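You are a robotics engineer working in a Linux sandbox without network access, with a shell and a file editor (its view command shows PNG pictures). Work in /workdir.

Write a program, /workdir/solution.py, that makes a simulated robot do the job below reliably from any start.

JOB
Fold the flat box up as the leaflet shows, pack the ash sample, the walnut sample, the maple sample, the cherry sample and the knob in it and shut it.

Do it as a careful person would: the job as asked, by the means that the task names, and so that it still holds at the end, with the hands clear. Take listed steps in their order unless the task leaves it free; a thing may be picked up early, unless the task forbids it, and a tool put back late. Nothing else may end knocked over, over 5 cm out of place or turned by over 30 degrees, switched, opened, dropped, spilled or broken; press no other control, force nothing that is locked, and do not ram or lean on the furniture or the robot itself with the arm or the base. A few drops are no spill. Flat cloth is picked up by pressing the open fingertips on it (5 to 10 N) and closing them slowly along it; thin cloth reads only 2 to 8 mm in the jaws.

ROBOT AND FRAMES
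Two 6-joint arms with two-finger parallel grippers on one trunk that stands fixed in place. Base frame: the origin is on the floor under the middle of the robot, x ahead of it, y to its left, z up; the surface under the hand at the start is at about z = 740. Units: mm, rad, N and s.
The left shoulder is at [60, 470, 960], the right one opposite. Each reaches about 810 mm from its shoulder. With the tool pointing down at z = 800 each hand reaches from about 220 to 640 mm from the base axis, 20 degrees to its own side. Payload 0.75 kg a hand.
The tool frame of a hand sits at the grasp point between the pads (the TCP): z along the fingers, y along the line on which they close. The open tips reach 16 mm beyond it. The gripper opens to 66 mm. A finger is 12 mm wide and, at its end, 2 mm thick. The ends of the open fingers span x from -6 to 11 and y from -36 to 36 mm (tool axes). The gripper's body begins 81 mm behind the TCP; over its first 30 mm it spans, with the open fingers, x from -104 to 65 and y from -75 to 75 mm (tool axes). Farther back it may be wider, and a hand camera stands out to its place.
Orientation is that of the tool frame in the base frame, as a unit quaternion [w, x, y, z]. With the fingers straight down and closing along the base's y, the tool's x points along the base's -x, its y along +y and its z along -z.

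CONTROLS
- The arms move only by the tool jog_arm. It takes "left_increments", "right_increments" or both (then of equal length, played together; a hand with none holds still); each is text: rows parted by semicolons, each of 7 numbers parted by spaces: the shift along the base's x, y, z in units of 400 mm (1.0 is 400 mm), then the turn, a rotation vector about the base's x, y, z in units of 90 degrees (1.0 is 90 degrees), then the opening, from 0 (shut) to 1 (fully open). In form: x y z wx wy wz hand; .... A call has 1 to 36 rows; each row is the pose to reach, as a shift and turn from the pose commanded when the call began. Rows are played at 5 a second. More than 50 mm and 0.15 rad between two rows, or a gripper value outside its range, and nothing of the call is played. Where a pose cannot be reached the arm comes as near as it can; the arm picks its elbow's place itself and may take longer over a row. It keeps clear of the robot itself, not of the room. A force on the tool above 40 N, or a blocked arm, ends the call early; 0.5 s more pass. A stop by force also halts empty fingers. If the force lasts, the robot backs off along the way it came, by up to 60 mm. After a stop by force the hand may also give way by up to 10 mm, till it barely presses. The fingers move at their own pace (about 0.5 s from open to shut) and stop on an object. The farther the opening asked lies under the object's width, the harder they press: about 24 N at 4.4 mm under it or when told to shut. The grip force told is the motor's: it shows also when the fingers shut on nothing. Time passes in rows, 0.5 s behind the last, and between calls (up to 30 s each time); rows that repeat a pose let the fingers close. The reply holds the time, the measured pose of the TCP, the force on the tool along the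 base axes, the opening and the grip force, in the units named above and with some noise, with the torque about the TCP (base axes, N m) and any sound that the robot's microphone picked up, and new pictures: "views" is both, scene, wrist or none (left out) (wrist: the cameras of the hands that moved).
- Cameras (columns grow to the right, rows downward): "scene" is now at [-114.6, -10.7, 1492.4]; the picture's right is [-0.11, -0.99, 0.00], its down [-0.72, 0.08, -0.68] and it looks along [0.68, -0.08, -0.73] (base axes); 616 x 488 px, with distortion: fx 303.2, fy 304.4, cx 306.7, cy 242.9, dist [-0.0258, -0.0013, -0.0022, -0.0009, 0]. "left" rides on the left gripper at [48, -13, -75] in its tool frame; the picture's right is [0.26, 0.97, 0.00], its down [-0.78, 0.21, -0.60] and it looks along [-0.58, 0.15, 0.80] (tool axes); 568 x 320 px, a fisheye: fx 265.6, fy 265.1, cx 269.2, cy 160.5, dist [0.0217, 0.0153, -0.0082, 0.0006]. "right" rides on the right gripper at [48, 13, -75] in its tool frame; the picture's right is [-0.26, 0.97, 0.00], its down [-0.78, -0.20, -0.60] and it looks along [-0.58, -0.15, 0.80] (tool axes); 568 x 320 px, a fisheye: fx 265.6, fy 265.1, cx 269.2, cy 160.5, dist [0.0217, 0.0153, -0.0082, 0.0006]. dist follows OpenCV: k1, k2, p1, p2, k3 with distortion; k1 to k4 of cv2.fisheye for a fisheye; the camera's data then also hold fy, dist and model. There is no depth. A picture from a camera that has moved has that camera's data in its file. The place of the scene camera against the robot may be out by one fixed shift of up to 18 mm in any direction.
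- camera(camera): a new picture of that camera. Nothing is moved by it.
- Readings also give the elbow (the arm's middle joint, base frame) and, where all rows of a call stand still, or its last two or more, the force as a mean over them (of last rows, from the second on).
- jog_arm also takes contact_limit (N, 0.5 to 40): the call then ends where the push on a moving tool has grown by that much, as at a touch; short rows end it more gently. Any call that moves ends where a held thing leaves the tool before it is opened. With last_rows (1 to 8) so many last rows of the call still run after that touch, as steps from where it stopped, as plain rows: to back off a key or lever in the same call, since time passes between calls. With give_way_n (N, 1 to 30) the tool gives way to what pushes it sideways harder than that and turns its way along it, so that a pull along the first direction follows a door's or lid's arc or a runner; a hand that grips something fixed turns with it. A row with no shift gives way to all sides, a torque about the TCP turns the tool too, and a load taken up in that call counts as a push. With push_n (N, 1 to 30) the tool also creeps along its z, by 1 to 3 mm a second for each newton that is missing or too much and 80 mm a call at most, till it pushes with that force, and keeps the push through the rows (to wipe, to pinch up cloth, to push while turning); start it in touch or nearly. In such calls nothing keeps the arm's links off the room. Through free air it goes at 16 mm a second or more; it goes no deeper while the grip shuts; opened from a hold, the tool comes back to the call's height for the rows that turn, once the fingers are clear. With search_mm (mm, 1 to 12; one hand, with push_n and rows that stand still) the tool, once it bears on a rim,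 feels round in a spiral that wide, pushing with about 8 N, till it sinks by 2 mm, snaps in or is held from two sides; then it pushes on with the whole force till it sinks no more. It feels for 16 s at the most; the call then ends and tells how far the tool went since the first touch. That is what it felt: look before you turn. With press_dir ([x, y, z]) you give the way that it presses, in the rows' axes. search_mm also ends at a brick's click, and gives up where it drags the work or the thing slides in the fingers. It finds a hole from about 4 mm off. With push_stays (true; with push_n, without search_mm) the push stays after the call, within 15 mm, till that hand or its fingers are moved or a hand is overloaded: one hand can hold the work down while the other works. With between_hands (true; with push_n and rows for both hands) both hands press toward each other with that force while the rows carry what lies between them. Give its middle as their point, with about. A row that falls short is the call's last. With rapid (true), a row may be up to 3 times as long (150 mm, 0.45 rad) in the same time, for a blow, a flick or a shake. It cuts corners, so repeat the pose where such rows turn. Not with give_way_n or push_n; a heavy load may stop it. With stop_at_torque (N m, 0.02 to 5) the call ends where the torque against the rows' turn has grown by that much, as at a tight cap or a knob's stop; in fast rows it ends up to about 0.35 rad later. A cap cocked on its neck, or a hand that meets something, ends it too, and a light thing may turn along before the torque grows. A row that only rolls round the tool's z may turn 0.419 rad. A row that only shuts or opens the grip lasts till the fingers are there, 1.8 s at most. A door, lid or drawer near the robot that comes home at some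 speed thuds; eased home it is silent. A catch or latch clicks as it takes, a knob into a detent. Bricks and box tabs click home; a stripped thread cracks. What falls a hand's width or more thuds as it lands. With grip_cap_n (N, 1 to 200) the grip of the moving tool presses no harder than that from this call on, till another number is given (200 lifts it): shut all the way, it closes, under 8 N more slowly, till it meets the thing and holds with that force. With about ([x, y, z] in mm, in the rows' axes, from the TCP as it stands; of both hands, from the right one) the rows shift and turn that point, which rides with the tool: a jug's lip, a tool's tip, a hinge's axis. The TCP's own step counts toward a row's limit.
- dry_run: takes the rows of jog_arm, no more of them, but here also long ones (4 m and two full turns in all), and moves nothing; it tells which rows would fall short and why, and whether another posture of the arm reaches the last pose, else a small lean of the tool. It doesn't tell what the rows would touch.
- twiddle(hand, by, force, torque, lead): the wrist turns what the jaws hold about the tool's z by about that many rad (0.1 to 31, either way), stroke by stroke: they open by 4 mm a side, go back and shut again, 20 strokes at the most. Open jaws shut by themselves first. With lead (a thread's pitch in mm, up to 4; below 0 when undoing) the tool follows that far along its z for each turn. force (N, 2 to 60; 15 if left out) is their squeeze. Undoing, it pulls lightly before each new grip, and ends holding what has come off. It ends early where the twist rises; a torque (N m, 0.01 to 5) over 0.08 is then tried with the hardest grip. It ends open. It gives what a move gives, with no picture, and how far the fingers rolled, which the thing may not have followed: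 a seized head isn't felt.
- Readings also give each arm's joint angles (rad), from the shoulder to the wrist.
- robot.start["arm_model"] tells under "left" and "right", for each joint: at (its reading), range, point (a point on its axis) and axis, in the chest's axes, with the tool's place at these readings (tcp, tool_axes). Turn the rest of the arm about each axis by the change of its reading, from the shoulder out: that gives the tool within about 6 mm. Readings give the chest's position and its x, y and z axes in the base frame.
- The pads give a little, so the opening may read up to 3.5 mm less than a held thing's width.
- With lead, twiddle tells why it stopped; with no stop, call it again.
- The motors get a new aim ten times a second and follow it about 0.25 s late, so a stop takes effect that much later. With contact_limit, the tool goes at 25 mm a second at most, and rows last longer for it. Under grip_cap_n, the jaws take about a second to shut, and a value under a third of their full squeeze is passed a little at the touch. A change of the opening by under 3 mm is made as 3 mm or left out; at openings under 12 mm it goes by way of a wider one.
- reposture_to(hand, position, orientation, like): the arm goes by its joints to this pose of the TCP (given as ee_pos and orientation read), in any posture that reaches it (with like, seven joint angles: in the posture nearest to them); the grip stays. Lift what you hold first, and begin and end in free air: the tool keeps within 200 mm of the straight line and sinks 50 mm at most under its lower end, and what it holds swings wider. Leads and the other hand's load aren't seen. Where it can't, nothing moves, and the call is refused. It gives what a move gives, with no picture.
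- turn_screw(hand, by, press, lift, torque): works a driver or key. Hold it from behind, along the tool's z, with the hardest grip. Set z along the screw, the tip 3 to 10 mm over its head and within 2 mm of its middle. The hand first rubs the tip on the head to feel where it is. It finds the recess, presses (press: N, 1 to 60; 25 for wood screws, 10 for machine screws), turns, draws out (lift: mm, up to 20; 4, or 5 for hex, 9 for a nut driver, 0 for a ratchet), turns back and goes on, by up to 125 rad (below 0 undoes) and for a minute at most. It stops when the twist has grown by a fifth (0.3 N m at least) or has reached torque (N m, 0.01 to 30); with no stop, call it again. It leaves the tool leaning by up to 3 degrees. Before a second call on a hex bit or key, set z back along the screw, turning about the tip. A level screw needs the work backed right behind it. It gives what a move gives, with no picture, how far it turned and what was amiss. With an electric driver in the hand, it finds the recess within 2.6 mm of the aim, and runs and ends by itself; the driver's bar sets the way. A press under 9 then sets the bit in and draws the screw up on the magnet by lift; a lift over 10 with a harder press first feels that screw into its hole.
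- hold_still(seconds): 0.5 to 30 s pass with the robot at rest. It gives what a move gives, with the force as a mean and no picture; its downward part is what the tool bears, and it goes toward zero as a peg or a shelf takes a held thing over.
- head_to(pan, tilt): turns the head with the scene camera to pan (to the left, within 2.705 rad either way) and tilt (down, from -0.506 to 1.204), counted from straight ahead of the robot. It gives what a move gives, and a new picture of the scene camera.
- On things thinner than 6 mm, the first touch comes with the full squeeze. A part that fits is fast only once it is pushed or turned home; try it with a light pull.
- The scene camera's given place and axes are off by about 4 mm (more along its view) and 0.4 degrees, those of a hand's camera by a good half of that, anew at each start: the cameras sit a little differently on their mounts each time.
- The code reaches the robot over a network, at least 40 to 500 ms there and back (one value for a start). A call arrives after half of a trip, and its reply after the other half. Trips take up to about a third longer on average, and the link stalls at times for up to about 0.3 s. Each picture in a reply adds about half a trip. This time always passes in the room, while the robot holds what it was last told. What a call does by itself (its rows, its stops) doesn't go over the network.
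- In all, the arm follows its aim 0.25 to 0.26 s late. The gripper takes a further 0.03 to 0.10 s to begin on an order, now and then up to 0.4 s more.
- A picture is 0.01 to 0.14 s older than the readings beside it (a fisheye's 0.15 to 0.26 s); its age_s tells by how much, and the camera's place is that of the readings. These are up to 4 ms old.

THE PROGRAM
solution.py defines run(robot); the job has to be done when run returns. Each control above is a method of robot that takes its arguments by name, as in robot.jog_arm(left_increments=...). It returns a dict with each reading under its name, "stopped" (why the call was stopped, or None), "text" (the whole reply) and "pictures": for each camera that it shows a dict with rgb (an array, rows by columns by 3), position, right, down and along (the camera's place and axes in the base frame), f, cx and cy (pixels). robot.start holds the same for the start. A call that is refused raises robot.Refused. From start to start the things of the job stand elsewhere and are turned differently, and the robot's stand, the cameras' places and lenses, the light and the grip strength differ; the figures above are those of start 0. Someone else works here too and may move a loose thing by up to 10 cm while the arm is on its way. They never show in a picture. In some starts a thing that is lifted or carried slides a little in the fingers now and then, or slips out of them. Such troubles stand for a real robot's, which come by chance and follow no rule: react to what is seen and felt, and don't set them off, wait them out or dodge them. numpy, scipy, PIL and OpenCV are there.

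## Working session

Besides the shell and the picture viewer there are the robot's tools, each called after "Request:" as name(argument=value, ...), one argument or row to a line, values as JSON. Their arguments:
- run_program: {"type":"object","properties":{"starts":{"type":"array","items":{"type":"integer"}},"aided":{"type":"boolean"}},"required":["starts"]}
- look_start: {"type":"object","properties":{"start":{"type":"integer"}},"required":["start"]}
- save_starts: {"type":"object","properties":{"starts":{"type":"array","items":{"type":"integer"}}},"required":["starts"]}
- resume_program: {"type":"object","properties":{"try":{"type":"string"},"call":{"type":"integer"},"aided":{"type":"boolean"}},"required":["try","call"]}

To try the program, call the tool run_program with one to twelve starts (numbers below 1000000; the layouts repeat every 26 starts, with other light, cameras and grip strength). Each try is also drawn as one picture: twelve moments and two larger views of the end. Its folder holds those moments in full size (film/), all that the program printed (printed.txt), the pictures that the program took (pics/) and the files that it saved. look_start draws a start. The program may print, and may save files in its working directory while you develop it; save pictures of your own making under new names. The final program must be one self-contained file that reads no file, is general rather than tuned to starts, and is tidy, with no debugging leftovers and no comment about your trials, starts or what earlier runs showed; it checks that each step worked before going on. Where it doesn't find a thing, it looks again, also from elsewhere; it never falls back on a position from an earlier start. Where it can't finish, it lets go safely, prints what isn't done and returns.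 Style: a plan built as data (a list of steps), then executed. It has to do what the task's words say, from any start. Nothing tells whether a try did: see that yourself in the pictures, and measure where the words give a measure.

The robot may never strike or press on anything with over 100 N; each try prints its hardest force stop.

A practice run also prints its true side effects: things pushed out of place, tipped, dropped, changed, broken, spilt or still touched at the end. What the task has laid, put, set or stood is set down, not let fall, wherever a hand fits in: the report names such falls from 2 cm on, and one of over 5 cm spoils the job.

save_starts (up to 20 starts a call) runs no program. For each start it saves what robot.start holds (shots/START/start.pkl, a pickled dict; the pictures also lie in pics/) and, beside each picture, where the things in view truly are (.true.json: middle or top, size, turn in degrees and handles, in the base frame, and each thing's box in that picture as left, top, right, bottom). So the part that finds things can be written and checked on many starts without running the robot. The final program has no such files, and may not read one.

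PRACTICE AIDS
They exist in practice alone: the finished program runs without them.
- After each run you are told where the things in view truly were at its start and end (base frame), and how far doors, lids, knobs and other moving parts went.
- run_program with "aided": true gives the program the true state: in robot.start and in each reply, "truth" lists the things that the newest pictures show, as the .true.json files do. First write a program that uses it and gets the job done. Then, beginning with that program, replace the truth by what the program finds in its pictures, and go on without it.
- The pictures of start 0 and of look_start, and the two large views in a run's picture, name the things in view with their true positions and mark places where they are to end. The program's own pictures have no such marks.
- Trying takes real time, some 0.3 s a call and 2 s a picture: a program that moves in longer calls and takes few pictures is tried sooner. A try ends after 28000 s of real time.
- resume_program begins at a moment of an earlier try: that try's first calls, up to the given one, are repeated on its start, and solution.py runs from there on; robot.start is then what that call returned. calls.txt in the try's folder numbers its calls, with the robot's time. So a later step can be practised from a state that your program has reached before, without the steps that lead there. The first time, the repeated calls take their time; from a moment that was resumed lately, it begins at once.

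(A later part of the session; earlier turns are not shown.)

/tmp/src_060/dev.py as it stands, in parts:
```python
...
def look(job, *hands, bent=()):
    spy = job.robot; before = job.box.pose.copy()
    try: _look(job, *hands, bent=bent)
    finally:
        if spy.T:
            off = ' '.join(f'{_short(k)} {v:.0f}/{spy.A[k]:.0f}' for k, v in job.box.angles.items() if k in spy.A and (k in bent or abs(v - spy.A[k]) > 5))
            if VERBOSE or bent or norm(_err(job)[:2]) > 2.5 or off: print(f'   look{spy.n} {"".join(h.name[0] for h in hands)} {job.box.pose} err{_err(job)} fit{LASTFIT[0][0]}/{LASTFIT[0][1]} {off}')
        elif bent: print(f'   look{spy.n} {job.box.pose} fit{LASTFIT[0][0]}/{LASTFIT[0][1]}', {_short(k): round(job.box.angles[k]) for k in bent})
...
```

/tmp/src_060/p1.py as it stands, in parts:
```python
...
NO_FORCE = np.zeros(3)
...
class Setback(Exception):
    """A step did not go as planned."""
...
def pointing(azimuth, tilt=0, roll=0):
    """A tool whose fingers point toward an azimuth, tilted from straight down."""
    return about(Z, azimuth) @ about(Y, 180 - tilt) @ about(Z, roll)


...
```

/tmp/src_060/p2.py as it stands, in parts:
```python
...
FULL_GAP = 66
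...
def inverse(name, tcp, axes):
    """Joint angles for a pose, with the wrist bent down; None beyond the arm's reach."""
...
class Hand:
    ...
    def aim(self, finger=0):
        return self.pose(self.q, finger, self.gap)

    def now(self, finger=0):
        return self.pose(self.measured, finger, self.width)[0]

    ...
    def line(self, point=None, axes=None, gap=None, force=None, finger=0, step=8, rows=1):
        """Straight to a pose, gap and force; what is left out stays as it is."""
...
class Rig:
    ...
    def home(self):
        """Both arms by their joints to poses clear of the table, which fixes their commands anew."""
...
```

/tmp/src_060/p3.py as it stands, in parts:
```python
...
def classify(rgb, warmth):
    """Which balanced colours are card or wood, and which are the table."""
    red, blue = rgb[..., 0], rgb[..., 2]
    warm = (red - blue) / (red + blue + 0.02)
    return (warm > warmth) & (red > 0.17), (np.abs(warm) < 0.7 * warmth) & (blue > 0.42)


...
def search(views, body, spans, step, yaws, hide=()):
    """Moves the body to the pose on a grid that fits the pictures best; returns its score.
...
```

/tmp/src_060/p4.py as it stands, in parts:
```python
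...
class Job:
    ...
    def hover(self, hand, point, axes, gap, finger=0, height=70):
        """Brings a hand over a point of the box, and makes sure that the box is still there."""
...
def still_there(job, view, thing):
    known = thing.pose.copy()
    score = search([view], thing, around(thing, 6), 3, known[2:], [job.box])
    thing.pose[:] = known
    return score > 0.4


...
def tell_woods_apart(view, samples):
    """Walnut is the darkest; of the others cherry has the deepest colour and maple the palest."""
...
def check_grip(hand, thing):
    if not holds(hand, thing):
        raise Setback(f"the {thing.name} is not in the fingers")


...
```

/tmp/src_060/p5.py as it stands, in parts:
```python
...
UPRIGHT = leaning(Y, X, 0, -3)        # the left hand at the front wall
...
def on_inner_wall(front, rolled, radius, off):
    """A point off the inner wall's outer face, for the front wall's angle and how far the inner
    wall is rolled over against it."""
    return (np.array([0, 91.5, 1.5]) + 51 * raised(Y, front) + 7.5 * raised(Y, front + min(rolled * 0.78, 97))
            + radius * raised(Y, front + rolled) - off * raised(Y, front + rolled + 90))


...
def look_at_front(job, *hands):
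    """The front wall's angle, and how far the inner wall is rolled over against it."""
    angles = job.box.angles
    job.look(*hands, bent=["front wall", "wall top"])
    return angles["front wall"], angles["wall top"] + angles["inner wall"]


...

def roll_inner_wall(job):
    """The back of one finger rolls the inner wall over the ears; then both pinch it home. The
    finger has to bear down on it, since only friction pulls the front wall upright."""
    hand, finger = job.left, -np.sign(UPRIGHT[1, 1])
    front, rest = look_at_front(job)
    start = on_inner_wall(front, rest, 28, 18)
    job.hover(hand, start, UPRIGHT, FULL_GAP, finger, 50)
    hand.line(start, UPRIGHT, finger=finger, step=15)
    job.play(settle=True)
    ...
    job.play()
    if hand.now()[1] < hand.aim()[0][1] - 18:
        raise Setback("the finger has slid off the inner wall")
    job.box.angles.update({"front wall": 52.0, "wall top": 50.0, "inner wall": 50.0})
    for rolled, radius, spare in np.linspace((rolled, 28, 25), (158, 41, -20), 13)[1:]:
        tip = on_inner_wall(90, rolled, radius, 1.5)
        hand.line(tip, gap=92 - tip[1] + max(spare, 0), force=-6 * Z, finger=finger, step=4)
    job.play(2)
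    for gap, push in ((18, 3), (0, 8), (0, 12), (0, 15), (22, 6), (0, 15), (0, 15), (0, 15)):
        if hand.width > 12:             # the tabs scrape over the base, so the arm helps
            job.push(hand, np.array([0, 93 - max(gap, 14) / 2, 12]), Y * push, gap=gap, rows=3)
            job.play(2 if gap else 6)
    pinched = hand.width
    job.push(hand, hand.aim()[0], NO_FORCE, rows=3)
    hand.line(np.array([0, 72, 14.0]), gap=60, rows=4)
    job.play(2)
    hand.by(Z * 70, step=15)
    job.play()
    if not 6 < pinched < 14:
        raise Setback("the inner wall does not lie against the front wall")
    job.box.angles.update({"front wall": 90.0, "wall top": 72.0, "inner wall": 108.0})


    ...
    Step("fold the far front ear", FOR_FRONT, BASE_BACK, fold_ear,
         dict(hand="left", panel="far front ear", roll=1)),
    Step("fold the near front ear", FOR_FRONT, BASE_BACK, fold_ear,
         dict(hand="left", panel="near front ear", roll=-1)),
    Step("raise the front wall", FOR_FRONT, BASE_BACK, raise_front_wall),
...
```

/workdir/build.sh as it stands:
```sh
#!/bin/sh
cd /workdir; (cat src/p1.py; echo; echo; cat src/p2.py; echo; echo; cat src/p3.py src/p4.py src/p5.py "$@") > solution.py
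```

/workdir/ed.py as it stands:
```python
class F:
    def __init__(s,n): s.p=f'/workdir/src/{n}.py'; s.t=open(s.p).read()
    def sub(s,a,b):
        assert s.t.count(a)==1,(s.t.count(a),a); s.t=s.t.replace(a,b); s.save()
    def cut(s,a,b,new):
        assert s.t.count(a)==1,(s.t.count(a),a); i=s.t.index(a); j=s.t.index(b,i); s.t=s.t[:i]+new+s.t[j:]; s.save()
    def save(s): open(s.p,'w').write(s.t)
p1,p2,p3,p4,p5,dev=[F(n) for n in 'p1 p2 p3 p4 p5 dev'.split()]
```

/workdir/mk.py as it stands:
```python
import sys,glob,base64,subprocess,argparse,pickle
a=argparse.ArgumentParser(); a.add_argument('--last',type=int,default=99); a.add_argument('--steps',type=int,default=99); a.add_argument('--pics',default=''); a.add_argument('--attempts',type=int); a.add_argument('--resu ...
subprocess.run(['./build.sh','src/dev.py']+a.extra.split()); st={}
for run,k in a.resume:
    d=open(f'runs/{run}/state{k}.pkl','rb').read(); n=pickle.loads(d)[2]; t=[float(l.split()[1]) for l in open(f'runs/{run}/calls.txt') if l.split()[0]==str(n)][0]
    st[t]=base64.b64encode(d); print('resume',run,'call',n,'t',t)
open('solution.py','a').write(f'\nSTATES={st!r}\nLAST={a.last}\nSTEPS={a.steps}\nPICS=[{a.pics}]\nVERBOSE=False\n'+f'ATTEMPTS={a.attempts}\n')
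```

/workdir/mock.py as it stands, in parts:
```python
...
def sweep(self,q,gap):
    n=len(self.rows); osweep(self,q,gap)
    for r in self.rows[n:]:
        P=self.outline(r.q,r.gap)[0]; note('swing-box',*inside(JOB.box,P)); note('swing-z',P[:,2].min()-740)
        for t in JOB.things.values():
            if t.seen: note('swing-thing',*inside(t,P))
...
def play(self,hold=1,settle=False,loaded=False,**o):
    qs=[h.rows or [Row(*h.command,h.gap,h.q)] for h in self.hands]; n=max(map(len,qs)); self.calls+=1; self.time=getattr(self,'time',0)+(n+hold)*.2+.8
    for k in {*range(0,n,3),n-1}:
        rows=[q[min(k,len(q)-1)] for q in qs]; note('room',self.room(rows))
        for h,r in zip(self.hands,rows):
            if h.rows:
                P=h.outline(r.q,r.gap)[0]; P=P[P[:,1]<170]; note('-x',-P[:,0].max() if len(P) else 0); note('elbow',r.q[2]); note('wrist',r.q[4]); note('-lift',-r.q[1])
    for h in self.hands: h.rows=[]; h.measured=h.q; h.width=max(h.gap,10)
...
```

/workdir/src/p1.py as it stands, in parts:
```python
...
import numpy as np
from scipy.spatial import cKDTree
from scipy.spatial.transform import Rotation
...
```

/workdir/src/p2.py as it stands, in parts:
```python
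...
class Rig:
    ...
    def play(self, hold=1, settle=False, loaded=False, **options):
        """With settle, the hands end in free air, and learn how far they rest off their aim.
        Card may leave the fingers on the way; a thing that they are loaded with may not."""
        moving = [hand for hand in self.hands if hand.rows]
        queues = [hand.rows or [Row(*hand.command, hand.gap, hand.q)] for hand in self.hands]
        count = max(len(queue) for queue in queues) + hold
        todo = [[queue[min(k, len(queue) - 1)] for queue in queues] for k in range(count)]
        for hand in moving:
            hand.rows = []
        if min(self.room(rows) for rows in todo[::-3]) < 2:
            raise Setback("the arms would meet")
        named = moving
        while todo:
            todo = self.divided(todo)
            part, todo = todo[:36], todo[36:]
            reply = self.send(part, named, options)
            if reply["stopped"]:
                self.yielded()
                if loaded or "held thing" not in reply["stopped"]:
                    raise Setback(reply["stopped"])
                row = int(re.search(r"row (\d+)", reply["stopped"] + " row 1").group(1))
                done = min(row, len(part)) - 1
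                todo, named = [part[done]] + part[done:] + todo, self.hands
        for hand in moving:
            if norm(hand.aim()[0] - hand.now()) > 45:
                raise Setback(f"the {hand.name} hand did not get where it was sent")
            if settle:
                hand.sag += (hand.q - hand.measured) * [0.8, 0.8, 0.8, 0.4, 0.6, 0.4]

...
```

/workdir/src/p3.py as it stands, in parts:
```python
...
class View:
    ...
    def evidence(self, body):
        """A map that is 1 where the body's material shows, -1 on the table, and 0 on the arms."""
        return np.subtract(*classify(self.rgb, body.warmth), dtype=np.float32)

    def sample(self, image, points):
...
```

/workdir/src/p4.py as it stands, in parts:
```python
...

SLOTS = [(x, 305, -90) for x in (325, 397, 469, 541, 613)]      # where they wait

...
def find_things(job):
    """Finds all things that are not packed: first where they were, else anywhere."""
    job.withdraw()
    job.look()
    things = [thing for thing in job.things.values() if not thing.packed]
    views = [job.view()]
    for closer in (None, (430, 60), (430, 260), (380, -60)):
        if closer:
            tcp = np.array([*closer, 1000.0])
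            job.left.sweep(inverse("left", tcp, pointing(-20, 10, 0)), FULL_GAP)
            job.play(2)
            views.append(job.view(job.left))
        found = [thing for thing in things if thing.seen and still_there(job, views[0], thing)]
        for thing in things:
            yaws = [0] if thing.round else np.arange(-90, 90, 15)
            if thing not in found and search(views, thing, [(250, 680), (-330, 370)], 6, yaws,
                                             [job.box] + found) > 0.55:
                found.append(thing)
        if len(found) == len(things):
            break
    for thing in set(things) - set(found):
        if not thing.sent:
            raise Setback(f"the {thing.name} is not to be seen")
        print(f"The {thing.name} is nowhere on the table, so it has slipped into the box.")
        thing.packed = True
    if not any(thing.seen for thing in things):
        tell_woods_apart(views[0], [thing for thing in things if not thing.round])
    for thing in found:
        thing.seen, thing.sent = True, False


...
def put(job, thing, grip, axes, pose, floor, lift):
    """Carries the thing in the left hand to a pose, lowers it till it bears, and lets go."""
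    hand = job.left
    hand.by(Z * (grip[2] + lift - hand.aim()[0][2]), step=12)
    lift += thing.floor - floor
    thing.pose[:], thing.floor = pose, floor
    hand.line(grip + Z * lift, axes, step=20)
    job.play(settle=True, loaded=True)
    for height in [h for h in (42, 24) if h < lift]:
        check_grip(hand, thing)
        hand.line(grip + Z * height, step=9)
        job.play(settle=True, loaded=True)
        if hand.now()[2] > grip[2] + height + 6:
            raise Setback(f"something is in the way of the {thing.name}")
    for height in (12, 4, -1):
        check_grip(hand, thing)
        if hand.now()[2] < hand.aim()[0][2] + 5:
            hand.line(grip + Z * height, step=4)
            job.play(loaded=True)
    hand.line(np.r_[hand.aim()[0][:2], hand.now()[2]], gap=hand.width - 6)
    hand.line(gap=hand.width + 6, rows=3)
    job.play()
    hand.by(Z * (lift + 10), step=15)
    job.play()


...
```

```bash
cd /workdir
python3 - <<'E'
from ed import *
p1.sub("from scipy.spatial import cKDTree","from scipy.ndimage import binary_fill_holes\nfrom scipy.spatial import cKDTree")
p3.sub('''        return np.subtract(*classify(self.rgb, body.warmth), dtype=np.float32)
''','''        material, table = classify(self.rgb, body.warmth)
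        if isinstance(body, Thing):     # its label belongs to it
            material = binary_fill_holes(material)
        return np.subtract(material, table & ~material, dtype=np.float32)
''')
p2.sub("hand.now()) > 45:","hand.now()) > 60:")
p4.cut('''    views = [job.view()]
    for closer in''','''    for thing in set(things) - set(found):''','''    view = scene = job.view()
    found = [thing for thing in things if thing.seen and still_there(job, scene, thing)]
    for closer in (None, (430, 60), (430, 260), (380, -60)):
        if closer:
            job.left.sweep(inverse("left", np.array([*closer, 1000.0]), pointing(-20, 10, 0)), FULL_GAP)
            job.play(2)
            view = job.view(job.left)
        for thing in things:
            yaws = [0] if thing.round else np.arange(-90, 90, 15)
            if thing not in found and search([view], thing, FREE_TABLE, 6, yaws, [job.box] + found) > 0.58:
                found.append(thing)
        if len(found) == len(things):
            break
''')
p4.sub("tell_woods_apart(views[0],","tell_woods_apart(scene,")
p4.sub('''SLOTS = [(x, 305''','''FREE_TABLE = [(270, 640), (-330, 335)]                          # where they may lie: x and y
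SLOTS = [(x, 305''')
p4.sub("grip[2] + height + 6:","grip[2] + height + 9:")
p4.sub('''    for height in (12, 4, -1):
        check_grip(hand, thing)
        if hand.now()[2] < hand.aim()[0][2] + 5:
            hand.line(grip + Z * height, step=4)
            job.play(loaded=True)
''','''    for height in (17, 10, 4, -2):
        check_grip(hand, thing)
        before = hand.now()[2]
        hand.line(grip + Z * height, step=4)
        job.play(loaded=True)
        if height < 17 and hand.now()[2] > before - 2.5:
            break
''')
p5.cut('''def roll_inner_wall(job):''','''    for gap, push in ((18, 3)''','''def roll_past_ears(job, finger, front, rest):
    """The finger has to bear down on the inner wall, since only friction pulls the front wall
    upright. Pulled too hard, that swings an ear in, on whose edge the inner wall then lands."""
    hand, first = job.left, max(110, rest + 25)

    def roll(stages):
        for rolled, radius, spare in stages:
            tip = on_inner_wall(90, rolled, radius, 1.5)
            hand.line(tip, gap=92 - tip[1] + max(spare, 0), force=-6 * Z, finger=finger, step=4)

    stages = np.linspace((first, 28, 25), (158, 41, -20), 13)
    for upright, pull in ((89, 1.5), (87, 0.5), (85, 0)):
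        path = np.linspace((front, rest + 10, 1), (upright, first, 5), 10)
        for angle, rolled, down in path:
            hand.line(on_inner_wall(angle, rolled, 28, 2.5), force=-pull * Y - down * Z, finger=finger, step=5)
        job.play()
        if hand.now()[1] < hand.aim()[0][1] - 18:
            raise Setback("the finger has slid off the inner wall")
        roll(stages[1:6])
        job.play()
        if hand.now()[2] < max(39, hand.aim()[0][2] + 6):
            roll(stages[6:])
            job.play(2)
            return
        for angle, rolled, _ in path[::-1]:
            hand.line(on_inner_wall(angle, rolled, 28, 5), gap=FULL_GAP, force=NO_FORCE, finger=finger)
    raise Setback("an ear is in the way of the inner wall")


def roll_inner_wall(job):
    """The back of one finger rolls the inner wall over the ears; then both pinch it home."""
    hand, finger, angles = job.left, -np.sign(UPRIGHT[1, 1]), job.box.angles
    front, rest = look_at_front(job)
    if front > 80 and rest > 160:
        return
    start = on_inner_wall(front, rest, 28, 18)
    job.hover(hand, start, UPRIGHT, FULL_GAP, finger, 50)
    hand.line(start, UPRIGHT, finger=finger, step=15)
    job.play(settle=True)
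    roll_past_ears(job, finger, front, rest)
    sprung = {"front wall": 52.0, "wall top": 52.0, "inner wall": 40.0}
    angles.update(sprung)
''')
p5.sub('''    if not 6 < pinched < 14:
        raise Setback("the inner wall does not lie against the front wall")
    job.box.angles.update({"front wall": 90.0, "wall top": 72.0, "inner wall": 108.0})
''','''    if 6 < pinched < 14:
        angles.update({"front wall": 90.0, "wall top": 72.0, "inner wall": 108.0})
        job.look(hand, bent=["front wall"])
    if angles["front wall"] < 80:
        angles.update(sprung)
        raise Setback("the inner wall does not lie against the front wall")
''')
p5.sub('panel="far front ear", roll=1)','panel="far front ear", roll=1, most=160)')
p5.sub('panel="near front ear", roll=-1)','panel="near front ear", roll=-1, most=160)')
E
sed -i 's/for upright, pull in/for upright, tug in/; s/force=-pull \* Y/force=-tug * Y/' src/p5.py
cat mock.py | head -70; ./build.sh && python3 mock.py fold 0 0 0 | tail -30
```

```text
import solution as S, pickle, json, glob, sys, numpy as np
from solution import *
np.set_printoptions(precision=1,suppress=True,linewidth=200)
class Refused(Exception): pass
class Bot:
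    Refused=Refused
    def __init__(s,n): s.start=pickle.load(open(f'shots/{n}/start.pkl','rb')); s.T={t['name']:t for t in json.load(open(glob.glob(f'shots/{n}/pics/*scene.true.json')[0]))['things']}
def inside(body,P):
    d=np.full(len(P),1e9); who=None
    for name,(axes,shift) in body.places().items():
        pr=body.prisms[name]; e=(((P-shift)@axes)@pr.normals.T-pr.offsets).max(1)
        if e.min()<d.min(): who=name
        d=np.minimum(d,e)
    return d.min(),who
LOG={}
def note(k,v,info=''):
    if v<LOG.get(k,(1e9,))[0]: LOG[k]=(round(float(v),2),info)
osweep=Hand.sweep
def sweep(self,q,gap):
    n=len(self.rows); osweep(self,q,gap)
    for r in self.rows[n:]:
        P=self.outline(r.q,r.gap)[0]; note('swing-box',*inside(JOB.box,P)); note('swing-z',P[:,2].min()-740)
        for t in JOB.things.values():
            if t.seen: note('swing-thing',*inside(t,P))
Hand.sweep=sweep
def play(self,hold=1,settle=False,loaded=False,**o):
    qs=[h.rows or [Row(*h.command,h.gap,h.q)] for h in self.hands]; n=max(map(len,qs)); self.calls+=1; self.time=getattr(self,'time',0)+(n+hold)*.2+.8
    for k in {*range(0,n,3),n-1}:
        rows=[q[min(k,len(q)-1)] for q in qs]; note('room',self.room(rows))
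        for h,r in zip(self.hands,rows):
            if h.rows:
                P=h.outline(r.q,r.gap)[0]; P=P[P[:,1]<170]; note('-x',-P[:,0].max() if len(P) else 0); note('elbow',r.q[2]); note('wrist',r.q[4]); note('-lift',-r.q[1])
    for h in self.hands: h.rows=[]; h.measured=h.q; h.width=max(h.gap,10)
Rig.play=play
Job.look=lambda s,*a,**k:None
S.holds=lambda h,t:True
Job.expect=lambda *a:None
def sight(job,hand,point,axes,gap): hand.swing(point+Z*70+axes[:,0]*25,axes,gap); job.play()
S.sight=sight
S.find_things=lambda job:job.withdraw()
def make(n):
    global JOB
    b=Bot(n); JOB=job=Job(b); t=b.T['flat box']; job.box.pose[:]=*t['centre'][:2],wrap(t['yaw']+180)
    for k,th in job.things.items():
        if k in b.T: th.pose[:]=*b.T[k]['centre'][:2],b.T[k]['yaw']+90
        else: th.pose[:]=*SLOTS[-1],; print('missing',k)
        th.seen=True
    for h in job.rig.hands: h.q=h.measured=REST[h.name]
    job.rig.clicks=0
    return job
def show(tag): print(tag,' '.join(f'{k}={v[0]}{"("+str(v[1])+")" if v[1]!="" else ""}' for k,v in LOG.items())); LOG.clear()
if __name__=='__main__':
  if sys.argv[1]=='start':
    om,op=S.move,S.pull
    def move(job,th,axes,*a): print(f'   {th.name[:5]} {th.pose[:2].round()} t{np.degrees(np.arccos(-axes[2,2])):.0f}',end=''); om(job,th,axes,*a)
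    def pull(job,h,th,p): print(f'   PULL{h.name[0]} {th.name[:5]} {th.pose.round()}',end=''); op(job,h,th,p)
    S.move,S.pull=move,pull
    for n in range(26):
        job=make(n)
        try:
            for h in job.rig.hands:
                c=0
                for _,q in zip(range(10),viewpoints(h,np.random.default_rng(0))): h.q=q; c+=1
                h.q=REST[h.name]
                if c<10: print('few viewpoints',c)
            set_aside(job); print(); show(n); job.prepare(PLAN[2].station,None); show('   drag')
        except Setback as e: print(n,'SETBACK',e)
  else:
    off=np.array([float(v) for v in sys.argv[2:5]]); job=make(21); set_aside(job); LOG.clear()
    for st in PLAN[2:]:
fold the near side     244 swing-box=41.9(near side) swing-z=44.9 swing-thing=109.06(0) room=25.94 -x=-556.07 elbow=0.94 wrist=0.44 -lift=-1.08
fold the near back ear 267 swing-box=42.13(near side) swing-z=91.97 swing-thing=287.98(0) room=26.72 -x=-450.55 elbow=1.62 wrist=0.54 -lift=-0.55
fold the far side      351 swing-box=28.12(near side) swing-z=45.21 swing-thing=109.33(0) room=24.62 -x=-584.66 elbow=0.9 wrist=0.54 -lift=-1.08
fold the far back ear  376 swing-box=36.7(far side) swing-z=88.77 swing-thing=318.82(0) room=37.01 -x=-612.78 elbow=1.23 wrist=0.85 -lift=-0.81
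fold the far front ear 436 swing-box=39.86(far back ear) swing-z=69.79 swing-thing=94.96(0) room=60.77 -x=-653.34 elbow=0.74 wrist=0.54 -lift=-1.04
fold the near front ea 460 swing-box=41.08(near side) swing-z=89.13 swing-thing=96.76(0) room=51.96 -x=-530.11 elbow=1.31 wrist=0.53 -lift=-0.66
raise the front wall   509 swing-box=18.39(near front ear) swing-z=44.9 swing-thing=26.9(0) room=61.8 -x=-518.5 elbow=1.3 wrist=0.57 -lift=-0.85
crease the top of the  531 swing-box=32.08(near tab) swing-z=122.4 swing-thing=104.4(0) room=33.4 -x=-518.5 elbow=1.31 wrist=0.57 -lift=-0.85
roll the inner wall ov 553 swing-box=28.35(far tab) swing-z=123.46 swing-thing=105.46(0) room=45.68 -x=-519.22 elbow=1.39 wrist=0.57 -lift=-0.85
lock the tabs          564 swing-box=25.09(wall top) swing-z=82.64 swing-thing=98.91(0) room=52.74 -x=-520.92 elbow=1.39 wrist=1.05 -lift=-0.67
fold the far wing      646 swing-box=40.08(wall top) swing-z=45.21 swing-thing=95.46(0) room=22.66 -x=-608.13 elbow=0.81 wrist=0.56 -lift=-1.08
fold the near wing     717 swing-box=31.09(far wing) swing-z=44.9 swing-thing=112.56(0) room=17.45 -x=-569.94 elbow=0.89 wrist=0.4 -lift=-1.12
fold the flap          778 swing-box=41.9(flap) swing-z=44.9 swing-thing=112.5(0) room=46.34 -x=-533.12 elbow=0.89 wrist=0.62 -lift=-1.12
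lift the lid           818 swing-box=22.33(near wing) swing-z=59.54 swing-thing=80.14(0) room=64.53 -x=-519.36 elbow=1.05 wrist=0.61 -lift=-0.99
raise the back wall    839 swing-box=53.81(flap) swing-z=59.86 swing-thing=518.95(0) room=24.62 -x=-490.82 elbow=1.37 wrist=0.71 -lift=-0.66
pack the ash sample    876 swing-box=35.85(near wing) swing-z=77.0 swing-thing=59.0(0) room=224.56 -x=-493.87 elbow=1.32 wrist=0.67 -lift=-0.79
pack the walnut sample 908 swing-box=51.35(near side) swing-z=77.0 swing-thing=55.0(1) room=224.56 -x=-538.21 elbow=0.89 wrist=0.81 -lift=-1.0
pack the maple sample  940 swing-box=53.14(far side) swing-z=77.0 swing-thing=55.0(1) room=235.34 -x=-572.99 elbow=0.78 wrist=0.83 -lift=-1.07
pack the cherry sample 971 swing-box=46.79(wall top) swing-z=77.0 swing-thing=59.0(0) room=304.55 -x=-535.81 elbow=1.29 wrist=0.54 -lift=-0.81
pack the knob          1001 swing-box=48.65(wall top) swing-z=82.0 swing-thing=60.0(1) room=299.03 -x=-572.06 elbow=1.28 wrist=1.0 -lift=-0.8
shut the lid           1077 swing-box=9.34(flap) swing-z=94.1 swing-thing=74.75(0) room=19.33 -x=-525.53 elbow=1.04 wrist=0.6 -lift=-0.92
```

```bash
cd /workdir && python3 mk.py && rm -rf /tmp/src_061 && cp -r src /tmp/src_061
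```

```text
(no output)
```

Request:
run_program(
  starts=[33,39,43,50,51,52,55,57,60,64,66,71],
  aided=true,
)

```text
start 33: the program ran to its end; ended at 1511 s after 684 calls; force stops 0; side effects: none; picture: runs/061_start33/film.png
truly, at the start (base frame, mm): flat box middle [393.0, -172.0, 741.0], turned -159.0 degrees; ash sample middle [307.0, 120.0, 749.0], turned -89.0 degrees; flat box inside top [393.0, -173.0, 743.0], turned -159.0 degrees; walnut sample middle [440.0, 120.0, 749.0], turned -90.0 degrees; maple sample middle [543.0, 63.0, 749.0], turned -109.0 degrees; cherry sample middle [380.0, 211.0, 749.0], turned -80.0 degrees; knob middle [553.0, 140.0, 754.0], turned -112.0 degrees; flat box right front ear middle [241.0, -104.0, 741.0], turned to -0.0 degrees (shut 90.0, open 0.0); flat box wall top middle [340.0, -35.0, 741.0], turned to -0.0 degrees (shut 90.0, open 0.0); flat box front wall middle [351.0, -62.0, 741.0], turned to -0.0 degrees (shut 90.0, open 0.0); flat box inner wall middle [330.0, -9.0, 741.0], turned to -0.0 degrees (shut 90.0, open 0.0); flat box right side middle [283.0, -214.0, 741.0], turned to 0.0 degrees (shut 90.0, open 0.0); flat box left front ear middle [460.0, -20.0, 741.0], turned to -0.0 degrees (shut 90.0, open 0.0); flat box left side middle [502.0, -130.0, 741.0], turned to 0.0 degrees (shut 90.0, open 0.0); flat box right back ear middle [326.0, -323.0, 741.0], turned to 0.0 degrees (shut 90.0, open 0.0); flat box back wall middle [435.0, -281.0, 741.0], turned to -0.0 degrees (shut 90.0, open 0.0)
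truly, at the end (base frame, mm): flat box middle [413.0, 129.0, 741.0], turned 178.0 degrees; flat box inside top [413.0, 127.0, 743.0], turned 178.0 degrees; flat box wall top middle [415.0, 217.0, 793.0], turned to 88.4 degrees (shut 90.0, open 0.0); flat box front wall middle [416.0, 221.0, 767.0], turned to 89.4 degrees (shut 90.0, open 0.0); flat box inner wall middle [415.0, 213.0, 768.0], turned to 90.8 degrees (shut 90.0, open 0.0); flat box lid flap middle [415.0, 209.0, 769.0], turned to 86.7 degrees (shut 90.0, open 0.0); flat box right side middle [321.0, 131.0, 767.0], turned to 89.4 degrees (shut 90.0, open 0.0); flat box right lid wing middle [326.0, 127.0, 771.0], turned to 90.9 degrees (shut 90.0, open 0.0); flat box lid middle [413.0, 122.0, 791.0], turned to 93.0 degrees (shut 90.0, open 0.0); flat box left side middle [505.0, 126.0, 767.0], turned to 89.4 degrees (shut 90.0, open 0.0); flat box right back ear middle [347.0, 42.0, 767.0], turned to 89.4 degrees (shut 90.0, open 0.0); flat box back wall middle [410.0, 36.0, 767.0], turned to 87.6 degrees (shut 90.0, open 0.0)
truly, parts that move: flat box right front ear turns from 90 (shut) to 0 (open) degrees: -0 at the start, -68.7 to 158.6 on the way, 89.6 at the end; flat box wall top turns from 90 (shut) to 0 (open) degrees: -0 at the start, -0 to 97.9 on the way, 88.4 at the end; flat box front wall turns from 90 (shut) to 0 (open) degrees: -0 at the start, -0 to 90.6 on the way, 89.4 at the end; flat box inner wall turns from 90 (shut) to 0 (open) degrees: -0 at the start, -0 to 109.4 on the way, 90.8 at the end; flat box right side turns from 90 (shut) to 0 (open) degrees: 0 at the start, 0 to 158.1 on the way, 89.4 at the end; flat box left front ear turns from 90 (shut) to 0 (open) degrees: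 -0 at the start, -75.3 to 161.2 on the way, 89.6 at the end; flat box left side turns from 90 (shut) to 0 (open) degrees: 0 at the start, 0 to 160.1 on the way, 89.4 at the end; flat box right back ear turns from 90 (shut) to 0 (open) degrees: 0 at the start, -68.7 to 170 on the way, 89.4 at the end

start 39: the program ran to its end; ended at 1380 s after 710 calls; force stops 0; side effects: none; picture: runs/061_start39/film.png
truly, at the start (base frame, mm): flat box middle [464.0, -244.0, 741.0], turned 147.0 degrees; ash sample middle [346.0, -19.0, 749.0], turned -108.0 degrees; flat box inside top [463.0, -246.0, 743.0], turned 147.0 degrees; walnut sample middle [407.0, 69.0, 749.0], turned -97.0 degrees; maple sample middle [581.0, 42.0, 749.0], turned -53.0 degrees; cherry sample middle [389.0, 181.0, 749.0], turned -66.0 degrees; knob middle [485.0, 59.0, 754.0], turned -72.0 degrees; flat box back wall middle [401.0, -343.0, 741.0], turned to -0.0 degrees (shut 90.0, open 0.0); flat box left back ear middle [500.0, -406.0, 741.0], turned to 0.0 degrees (shut 90.0, open 0.0); flat box left side middle [563.0, -307.0, 741.0], turned to 0.0 degrees (shut 90.0, open 0.0); flat box lid middle [341.0, -438.0, 741.0], turned to 0.0 degrees (shut 90.0, open 0.0); flat box right back ear middle [303.0, -280.0, 741.0], turned to 0.0 degrees (shut 90.0, open 0.0); flat box left lid wing middle [429.0, -498.0, 741.0], turned to 0.0 degrees (shut 90.0, open 0.0); flat box right side middle [365.0, -181.0, 741.0], turned to 0.0 degrees (shut 90.0, open 0.0); flat box front wall middle [527.0, -145.0, 741.0], turned to -0.0 degrees (shut 90.0, open 0.0); flat box left front ear middle [626.0, -208.0, 741.0], turned to -0.0 degrees (shut 90.0, open 0.0)
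truly, at the end (base frame, mm): flat box middle [409.0, 128.0, 741.0], turned -179.0 degrees; flat box inside top [409.0, 127.0, 743.0], turned -179.0 degrees; flat box wall top middle [408.0, 217.0, 793.0], turned to 88.6 degrees (shut 90.0, open 0.0); flat box inner wall middle [408.0, 213.0, 768.0], turned to 90.6 degrees (shut 90.0, open 0.0); flat box lid flap middle [408.0, 209.0, 771.0], turned to 87.1 degrees (shut 90.0, open 0.0); flat box right lid wing middle [323.0, 124.0, 772.0], turned to 93.3 degrees (shut 90.0, open 0.0); flat box right side middle [318.0, 127.0, 767.0], turned to 89.7 degrees (shut 90.0, open 0.0); flat box lid middle [409.0, 121.0, 792.0], turned to 92.6 degrees (shut 90.0, open 0.0); flat box left side middle [501.0, 130.0, 767.0], turned to 89.5 degrees (shut 90.0, open 0.0); flat box right back ear middle [347.0, 39.0, 767.0], turned to 89.4 degrees (shut 90.0, open 0.0); flat box back wall middle [410.0, 36.0, 767.0], turned to 87.6 degrees (shut 90.0, open 0.0); leaflet middle [750.0, -295.0, 873.0], turned -90.0 degrees
truly, parts that move: flat box back wall turns from 90 (shut) to 0 (open) degrees: -0 at the start, -0.6 to 90.5 on the way, 87.6 at the end; flat box left back ear turns from 90 (shut) to 0 (open) degrees: 0 at the start, -74.7 to 172 on the way, 90.9 at the end; flat box left side turns from 90 (shut) to 0 (open) degrees: 0 at the start, 0 to 160 on the way, 89.5 at the end; flat box lid turns from 90 (shut) to 0 (open) degrees: 0 at the start, 0 to 92.6 on the way, 92.6 at the end; flat box right back ear turns from 90 (shut) to 0 (open) degrees: 0 at the start, -70.5 to 172 on the way, 89.4 at the end; flat box left lid wing turns from 90 (shut) to 0 (open) degrees: 0 at the start, 0 to 168.3 on the way,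 88.7 at the end; flat box right side turns from 90 (shut) to 0 (open) degrees: 0 at the start, 0 to 158.7 on the way, 89.7 at the end; flat box front wall turns from 90 (shut) to 0 (open) degrees: -0 at the start, -0 to 90.5 on the way, 89.5 at the end
clear a place to fold: the maple sample lies otherwise than it seemed

start 43: the program ran to its end; ended at 1218 s after 675 calls; force stops 0; side effects: none; picture: runs/061_start43/film.png
truly, at the start (base frame, mm): flat box middle [347.0, -177.0, 741.0], turned -178.0 degrees; ash sample middle [325.0, 96.0, 749.0], turned -80.0 degrees; flat box inside top [347.0, -179.0, 743.0], turned -178.0 degrees; walnut sample middle [454.0, 72.0, 749.0], turned -92.0 degrees; maple sample middle [580.0, -14.0, 749.0], turned -92.0 degrees; cherry sample middle [439.0, 155.0, 749.0], turned -114.0 degrees; knob middle [561.0, 77.0, 754.0], turned -72.0 degrees; flat box left side middle [464.0, -173.0, 741.0], turned to 0.0 degrees (shut 90.0, open 0.0); flat box back wall middle [351.0, -294.0, 741.0], turned to -0.0 degrees (shut 90.0, open 0.0); flat box front wall middle [344.0, -60.0, 741.0], turned to -0.0 degrees (shut 90.0, open 0.0); flat box left back ear middle [468.0, -290.0, 741.0], turned to 0.0 degrees (shut 90.0, open 0.0); flat box right side middle [230.0, -180.0, 741.0], turned to -0.0 degrees (shut 90.0, open 0.0); flat box left front ear middle [460.0, -56.0, 741.0], turned to -0.0 degrees (shut 90.0, open 0.0); flat box wall top middle [343.0, -31.0, 741.0], turned to -0.0 degrees (shut 90.0, open 0.0); flat box right back ear middle [234.0, -297.0, 741.0], turned to 0.0 degrees (shut 90.0, open 0.0); flat box inner wall middle [342.0, -2.0, 741.0], turned to -0.0 degrees (shut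 90.0, open 0.0)
truly, at the end (base frame, mm): flat box middle [421.0, 130.0, 741.0], turned 179.0 degrees; flat box wall top middle [423.0, 218.0, 793.0], turned to 89.5 degrees (shut 90.0, open 0.0); flat box inner wall middle [423.0, 215.0, 767.0], turned to 89.7 degrees (shut 90.0, open 0.0); flat box lid flap middle [423.0, 210.0, 770.0], turned to 87.2 degrees (shut 90.0, open 0.0); flat box right lid wing middle [334.0, 128.0, 772.0], turned to 89.5 degrees (shut 90.0, open 0.0); flat box right side middle [329.0, 132.0, 767.0], turned to 89.3 degrees (shut 90.0, open 0.0); flat box lid middle [421.0, 123.0, 792.0], turned to 92.5 degrees (shut 90.0, open 0.0); flat box left side middle [513.0, 128.0, 767.0], turned to 89.3 degrees (shut 90.0, open 0.0); flat box right back ear middle [356.0, 43.0, 767.0], turned to 89.8 degrees (shut 90.0, open 0.0); flat box back wall middle [419.0, 37.0, 767.0], turned to 87.8 degrees (shut 90.0, open 0.0)
truly, parts that move: flat box left side turns from 90 (shut) to 0 (open) degrees: 0 at the start, 0 to 160.2 on the way, 89.3 at the end; flat box back wall turns from 90 (shut) to 0 (open) degrees: -0 at the start, -0.1 to 90.5 on the way, 87.8 at the end; flat box front wall turns from 90 (shut) to 0 (open) degrees: -0 at the start, -0 to 90.5 on the way, 89.4 at the end; flat box left back ear turns from 90 (shut) to 0 (open) degrees: 0 at the start, -75.3 to 172 on the way, 90.2 at the end; flat box right side turns from 90 (shut) to 0 (open) degrees: -0 at the start, -0 to 158.4 on the way, 89.3 at the end; flat box left front ear turns from 90 (shut) to 0 (open) degrees: -0 at the start, -75.3 to 159.5 on the way, 89.6 at the end; flat box wall top turns from 90 (shut) to 0 (open) degrees: -0 at the start, -0 to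 98.2 on the way, 89.5 at the end; flat box right back ear turns from 90 (shut) to 0 (open) degrees: 0 at the start, -69.5 to 172 on the way, 89.8 at the end

start 50: the program ran to its end; ended at 1412 s after 678 calls; force stops 0; side effects: none; picture: runs/061_start50/film.png
truly, at the start (base frame, mm): flat box middle [488.0, -235.0, 741.0], turned -177.0 degrees; ash sample middle [342.0, 51.0, 749.0], turned -97.0 degrees; flat box inside top [488.0, -237.0, 743.0], turned -177.0 degrees; walnut sample middle [476.0, 36.0, 749.0], turned -89.0 degrees; maple sample middle [596.0, 90.0, 749.0], turned -92.0 degrees; cherry sample middle [390.0, 139.0, 749.0], turned -105.0 degrees; knob middle [559.0, 10.0, 754.0], turned -127.0 degrees; flat box right front ear middle [366.0, -123.0, 741.0], turned to -0.0 degrees (shut 90.0, open 0.0); flat box right side middle [371.0, -241.0, 741.0], turned to 0.0 degrees (shut 90.0, open 0.0); flat box front wall middle [482.0, -118.0, 741.0], turned to -0.0 degrees (shut 90.0, open 0.0); flat box wall top middle [481.0, -89.0, 741.0], turned to -0.0 degrees (shut 90.0, open 0.0); flat box inner wall middle [480.0, -61.0, 741.0], turned to -0.0 degrees (shut 90.0, open 0.0); flat box right back ear middle [376.0, -357.0, 741.0], turned to 0.0 degrees (shut 90.0, open 0.0); flat box back wall middle [493.0, -353.0, 741.0], turned to -0.0 degrees (shut 90.0, open 0.0); flat box left front ear middle [599.0, -113.0, 741.0], turned to -0.0 degrees (shut 90.0, open 0.0); flat box left side middle [605.0, -230.0, 741.0], turned to 0.0 degrees (shut 90.0, open 0.0)
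truly, at the end (base frame, mm): flat box middle [425.0, 126.0, 741.0], turned 180.0 degrees; flat box inside top [425.0, 125.0, 743.0], turned 180.0 degrees; flat box wall top middle [425.0, 215.0, 793.0], turned to 89.1 degrees (shut 90.0, open 0.0); flat box inner wall middle [425.0, 211.0, 768.0], turned to 90.1 degrees (shut 90.0, open 0.0); flat box lid flap middle [425.0, 207.0, 770.0], turned to 86.9 degrees (shut 90.0, open 0.0); flat box right side middle [333.0, 127.0, 767.0], turned to 89.4 degrees (shut 90.0, open 0.0); flat box right lid wing middle [339.0, 123.0, 772.0], turned to 93.4 degrees (shut 90.0, open 0.0); flat box lid middle [425.0, 119.0, 792.0], turned to 92.9 degrees (shut 90.0, open 0.0); flat box left side middle [517.0, 126.0, 767.0], turned to 89.4 degrees (shut 90.0, open 0.0); flat box right back ear middle [362.0, 38.0, 767.0], turned to 89.4 degrees (shut 90.0, open 0.0); flat box back wall middle [425.0, 34.0, 767.0], turned to 87.6 degrees (shut 90.0, open 0.0); leaflet middle [763.0, -225.0, 873.0], turned -85.0 degrees
truly, parts that move: flat box right front ear turns from 90 (shut) to 0 (open) degrees: -0 at the start, -67.2 to 156.5 on the way, 89.6 at the end; flat box right side turns from 90 (shut) to 0 (open) degrees: 0 at the start, 0 to 157.8 on the way, 89.4 at the end; flat box front wall turns from 90 (shut) to 0 (open) degrees: -0 at the start, -0 to 90.8 on the way, 89.4 at the end; flat box wall top turns from 90 (shut) to 0 (open) degrees: -0 at the start, -0 to 97.1 on the way, 89.1 at the end; flat box inner wall turns from 90 (shut) to 0 (open) degrees: -0 at the start, -0 to 109.5 on the way, 90.1 at the end; flat box right back ear turns from 90 (shut) to 0 (open) degrees: 0 at the start, -67.1 to 172 on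 the way, 89.4 at the end; flat box back wall turns from 90 (shut) to 0 (open) degrees: -0 at the start, -0.4 to 90.5 on the way, 87.6 at the end; flat box left front ear turns from 90 (shut) to 0 (open) degrees: -0 at the start, -40.9 to 160 on the way, 89.6 at the end

start 51: the program ran to its end; ended at 1355 s after 672 calls; force stops 0; side effects: none; picture: runs/061_start51/film.png
truly, at the start (base frame, mm): flat box middle [415.0, -182.0, 741.0], turned 180.0 degrees; ash sample middle [323.0, 85.0, 749.0], turned -94.0 degrees; flat box inside top [415.0, -184.0, 743.0], turned 180.0 degrees; walnut sample middle [437.0, 77.0, 749.0], turned -89.0 degrees; maple sample middle [585.0, 81.0, 749.0], turned -94.0 degrees; cherry sample middle [435.0, 165.0, 749.0], turned -87.0 degrees; knob middle [512.0, 120.0, 754.0], turned -71.0 degrees; flat box right side middle [298.0, -182.0, 741.0], turned to 0.0 degrees (shut 90.0, open 0.0); flat box back wall middle [415.0, -299.0, 741.0], turned to -0.0 degrees (shut 90.0, open 0.0); flat box right back ear middle [298.0, -299.0, 741.0], turned to 0.0 degrees (shut 90.0, open 0.0); flat box inner wall middle [415.0, -7.0, 741.0], turned to -0.0 degrees (shut 90.0, open 0.0); flat box front wall middle [415.0, -65.0, 741.0], turned to -0.0 degrees (shut 90.0, open 0.0); flat box right front ear middle [298.0, -64.0, 741.0], turned to -0.0 degrees (shut 90.0, open 0.0); flat box wall top middle [415.0, -36.0, 741.0], turned to -0.0 degrees (shut 90.0, open 0.0); flat box left side middle [532.0, -182.0, 741.0], turned to 0.0 degrees (shut 90.0, open 0.0); flat box left back ear middle [532.0, -299.0, 741.0], turned to 0.0 degrees (shut 90.0, open 0.0)
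truly, at the end (base frame, mm): flat box middle [407.0, 130.0, 741.0], turned 179.0 degrees; flat box inside top [407.0, 128.0, 743.0], turned 179.0 degrees; flat box wall top middle [409.0, 218.0, 793.0], turned to 89.1 degrees (shut 90.0, open 0.0); flat box lid flap middle [409.0, 210.0, 772.0], turned to 87.5 degrees (shut 90.0, open 0.0); flat box inner wall middle [409.0, 215.0, 767.0], turned to 90.1 degrees (shut 90.0, open 0.0); flat box right lid wing middle [321.0, 128.0, 773.0], turned to 95.6 degrees (shut 90.0, open 0.0); flat box right side middle [315.0, 132.0, 767.0], turned to 89.5 degrees (shut 90.0, open 0.0); flat box lid middle [406.0, 123.0, 793.0], turned to 92.2 degrees (shut 90.0, open 0.0); flat box left side middle [498.0, 128.0, 767.0], turned to 89.7 degrees (shut 90.0, open 0.0); flat box back wall middle [404.0, 37.0, 767.0], turned to 87.5 degrees (shut 90.0, open 0.0); leaflet middle [764.0, -246.0, 873.0], turned -106.0 degrees
truly, parts that move: flat box right side turns from 90 (shut) to 0 (open) degrees: 0 at the start, 0 to 158.9 on the way, 89.5 at the end; flat box back wall turns from 90 (shut) to 0 (open) degrees: -0 at the start, -0.3 to 90.5 on the way, 87.5 at the end; flat box right back ear turns from 90 (shut) to 0 (open) degrees: 0 at the start, -71.5 to 171.6 on the way, 90.1 at the end; flat box inner wall turns from 90 (shut) to 0 (open) degrees: -0 at the start, -1.3 to 109.4 on the way, 90.1 at the end; flat box front wall turns from 90 (shut) to 0 (open) degrees: -0 at the start, -0 to 90.6 on the way, 89.4 at the end; flat box right front ear turns from 90 (shut) to 0 (open) degrees: -0 at the start, -71.5 to 158.3 on the way, 89.6 at the end; flat box wall top turns from 90 (shut) to 0 (open) degrees: -0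 at the start, -0 to 98 on the way, 89.1 at the end; flat box left side turns from 90 (shut) to 0 (open) degrees: 0 at the start, 0 to 160.4 on the way, 89.7 at the end

start 52: the program ran to its end; ended at 1468 s after 718 calls; force stops 0; side effects: none; picture: runs/061_start52/film.png
truly, at the start (base frame, mm): flat box middle [487.0, -220.0, 741.0], turned 165.0 degrees; ash sample middle [352.0, 46.0, 749.0], turned -116.0 degrees; flat box inside top [486.0, -221.0, 743.0], turned 165.0 degrees; walnut sample middle [488.0, 50.0, 749.0], turned -113.0 degrees; maple sample middle [623.0, 78.0, 749.0], turned -93.0 degrees; cherry sample middle [423.0, 172.0, 749.0], turned -74.0 degrees; knob middle [562.0, 181.0, 754.0], turned -76.0 degrees; flat box right side middle [374.0, -190.0, 741.0], turned to 0.0 degrees (shut 90.0, open 0.0); flat box right back ear middle [344.0, -303.0, 741.0], turned to 0.0 degrees (shut 90.0, open 0.0); flat box right front ear middle [403.0, -77.0, 741.0], turned to -0.0 degrees (shut 90.0, open 0.0); flat box back wall middle [457.0, -333.0, 741.0], turned to -0.0 degrees (shut 90.0, open 0.0); flat box front wall middle [517.0, -106.0, 741.0], turned to -0.0 degrees (shut 90.0, open 0.0); flat box wall top middle [524.0, -78.0, 741.0], turned to -0.0 degrees (shut 90.0, open 0.0); flat box right lid wing middle [325.0, -418.0, 741.0], turned to 0.0 degrees (shut 90.0, open 0.0); flat box inner wall middle [531.0, -51.0, 741.0], turned to -0.0 degrees (shut 90.0, open 0.0); flat box left side middle [600.0, -249.0, 741.0], turned to 0.0 degrees (shut 90.0, open 0.0)
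truly, at the end (base frame, mm): flat box middle [417.0, 131.0, 741.0], turned 180.0 degrees; flat box wall top middle [417.0, 220.0, 793.0], turned to 88.0 degrees (shut 90.0, open 0.0); flat box lid flap middle [417.0, 212.0, 773.0], turned to 87.6 degrees (shut 90.0, open 0.0); flat box inner wall middle [417.0, 216.0, 768.0], turned to 91.2 degrees (shut 90.0, open 0.0); flat box right lid wing middle [330.0, 128.0, 773.0], turned to 89.8 degrees (shut 90.0, open 0.0); flat box right side middle [325.0, 132.0, 767.0], turned to 89.2 degrees (shut 90.0, open 0.0); flat box lid middle [417.0, 124.0, 793.0], turned to 92.0 degrees (shut 90.0, open 0.0); flat box left side middle [508.0, 131.0, 767.0], turned to 90.4 degrees (shut 90.0, open 0.0); flat box right back ear middle [353.0, 43.0, 767.0], turned to 89.4 degrees (shut 90.0, open 0.0); flat box back wall middle [416.0, 39.0, 767.0], turned to 87.5 degrees (shut 90.0, open 0.0)
truly, parts that move: flat box right side turns from 90 (shut) to 0 (open) degrees: 0 at the start, 0 to 156.9 on the way, 89.2 at the end; flat box right back ear turns from 90 (shut) to 0 (open) degrees: 0 at the start, -64 to 172 on the way, 89.4 at the end; flat box right front ear turns from 90 (shut) to 0 (open) degrees: -0 at the start, -64.1 to 155.8 on the way, 89.6 at the end; flat box back wall turns from 90 (shut) to 0 (open) degrees: -0 at the start, -0.1 to 90.5 on the way, 87.5 at the end; flat box front wall turns from 90 (shut) to 0 (open) degrees: -0 at the start, -0 to 90.6 on the way, 89.4 at the end; flat box wall top turns from 90 (shut) to 0 (open) degrees: -0 at the start, -0 to 97.2 on the way, 88 at the end; flat box right lid wing turns from 90 (shut) to 0 (open) degrees: 0 at the start, 0 to 171.2 on the way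, 89.8 at the end; flat box inner wall turns from 90 (shut) to 0 (open) degrees: -0 at the start, -0 to 109.5 on the way, 91.2 at the end
fold the far side: the far side stands at 35 degrees

start 55: the program ran to its end; ended at 1321 s after 651 calls; force stops 0; side effects: none; picture: runs/061_start55/film.png
truly, at the start (base frame, mm): flat box middle [401.0, -197.0, 741.0], turned 171.0 degrees; ash sample middle [341.0, 65.0, 749.0], turned -78.0 degrees; flat box inside top [401.0, -198.0, 743.0], turned 171.0 degrees; walnut sample middle [474.0, 66.0, 749.0], turned -88.0 degrees; maple sample middle [572.0, 39.0, 749.0], turned -123.0 degrees; cherry sample middle [439.0, 189.0, 749.0], turned -123.0 degrees; knob middle [536.0, 127.0, 754.0], turned -94.0 degrees; flat box right side middle [286.0, -178.0, 741.0], turned to 0.0 degrees (shut 90.0, open 0.0); flat box right front ear middle [304.0, -62.0, 741.0], turned to -0.0 degrees (shut 90.0, open 0.0); flat box front wall middle [420.0, -81.0, 741.0], turned to -0.0 degrees (shut 90.0, open 0.0); flat box inner wall middle [429.0, -24.0, 741.0], turned to -0.0 degrees (shut 90.0, open 0.0); flat box wall top middle [424.0, -52.0, 741.0], turned to -0.0 degrees (shut 90.0, open 0.0); flat box right back ear middle [267.0, -293.0, 741.0], turned to 0.0 degrees (shut 90.0, open 0.0); flat box back wall middle [383.0, -312.0, 741.0], turned to -0.0 degrees (shut 90.0, open 0.0); flat box left side middle [517.0, -215.0, 741.0], turned to 0.0 degrees (shut 90.0, open 0.0); flat box left front ear middle [535.0, -99.0, 741.0], turned to -0.0 degrees (shut 90.0, open 0.0)
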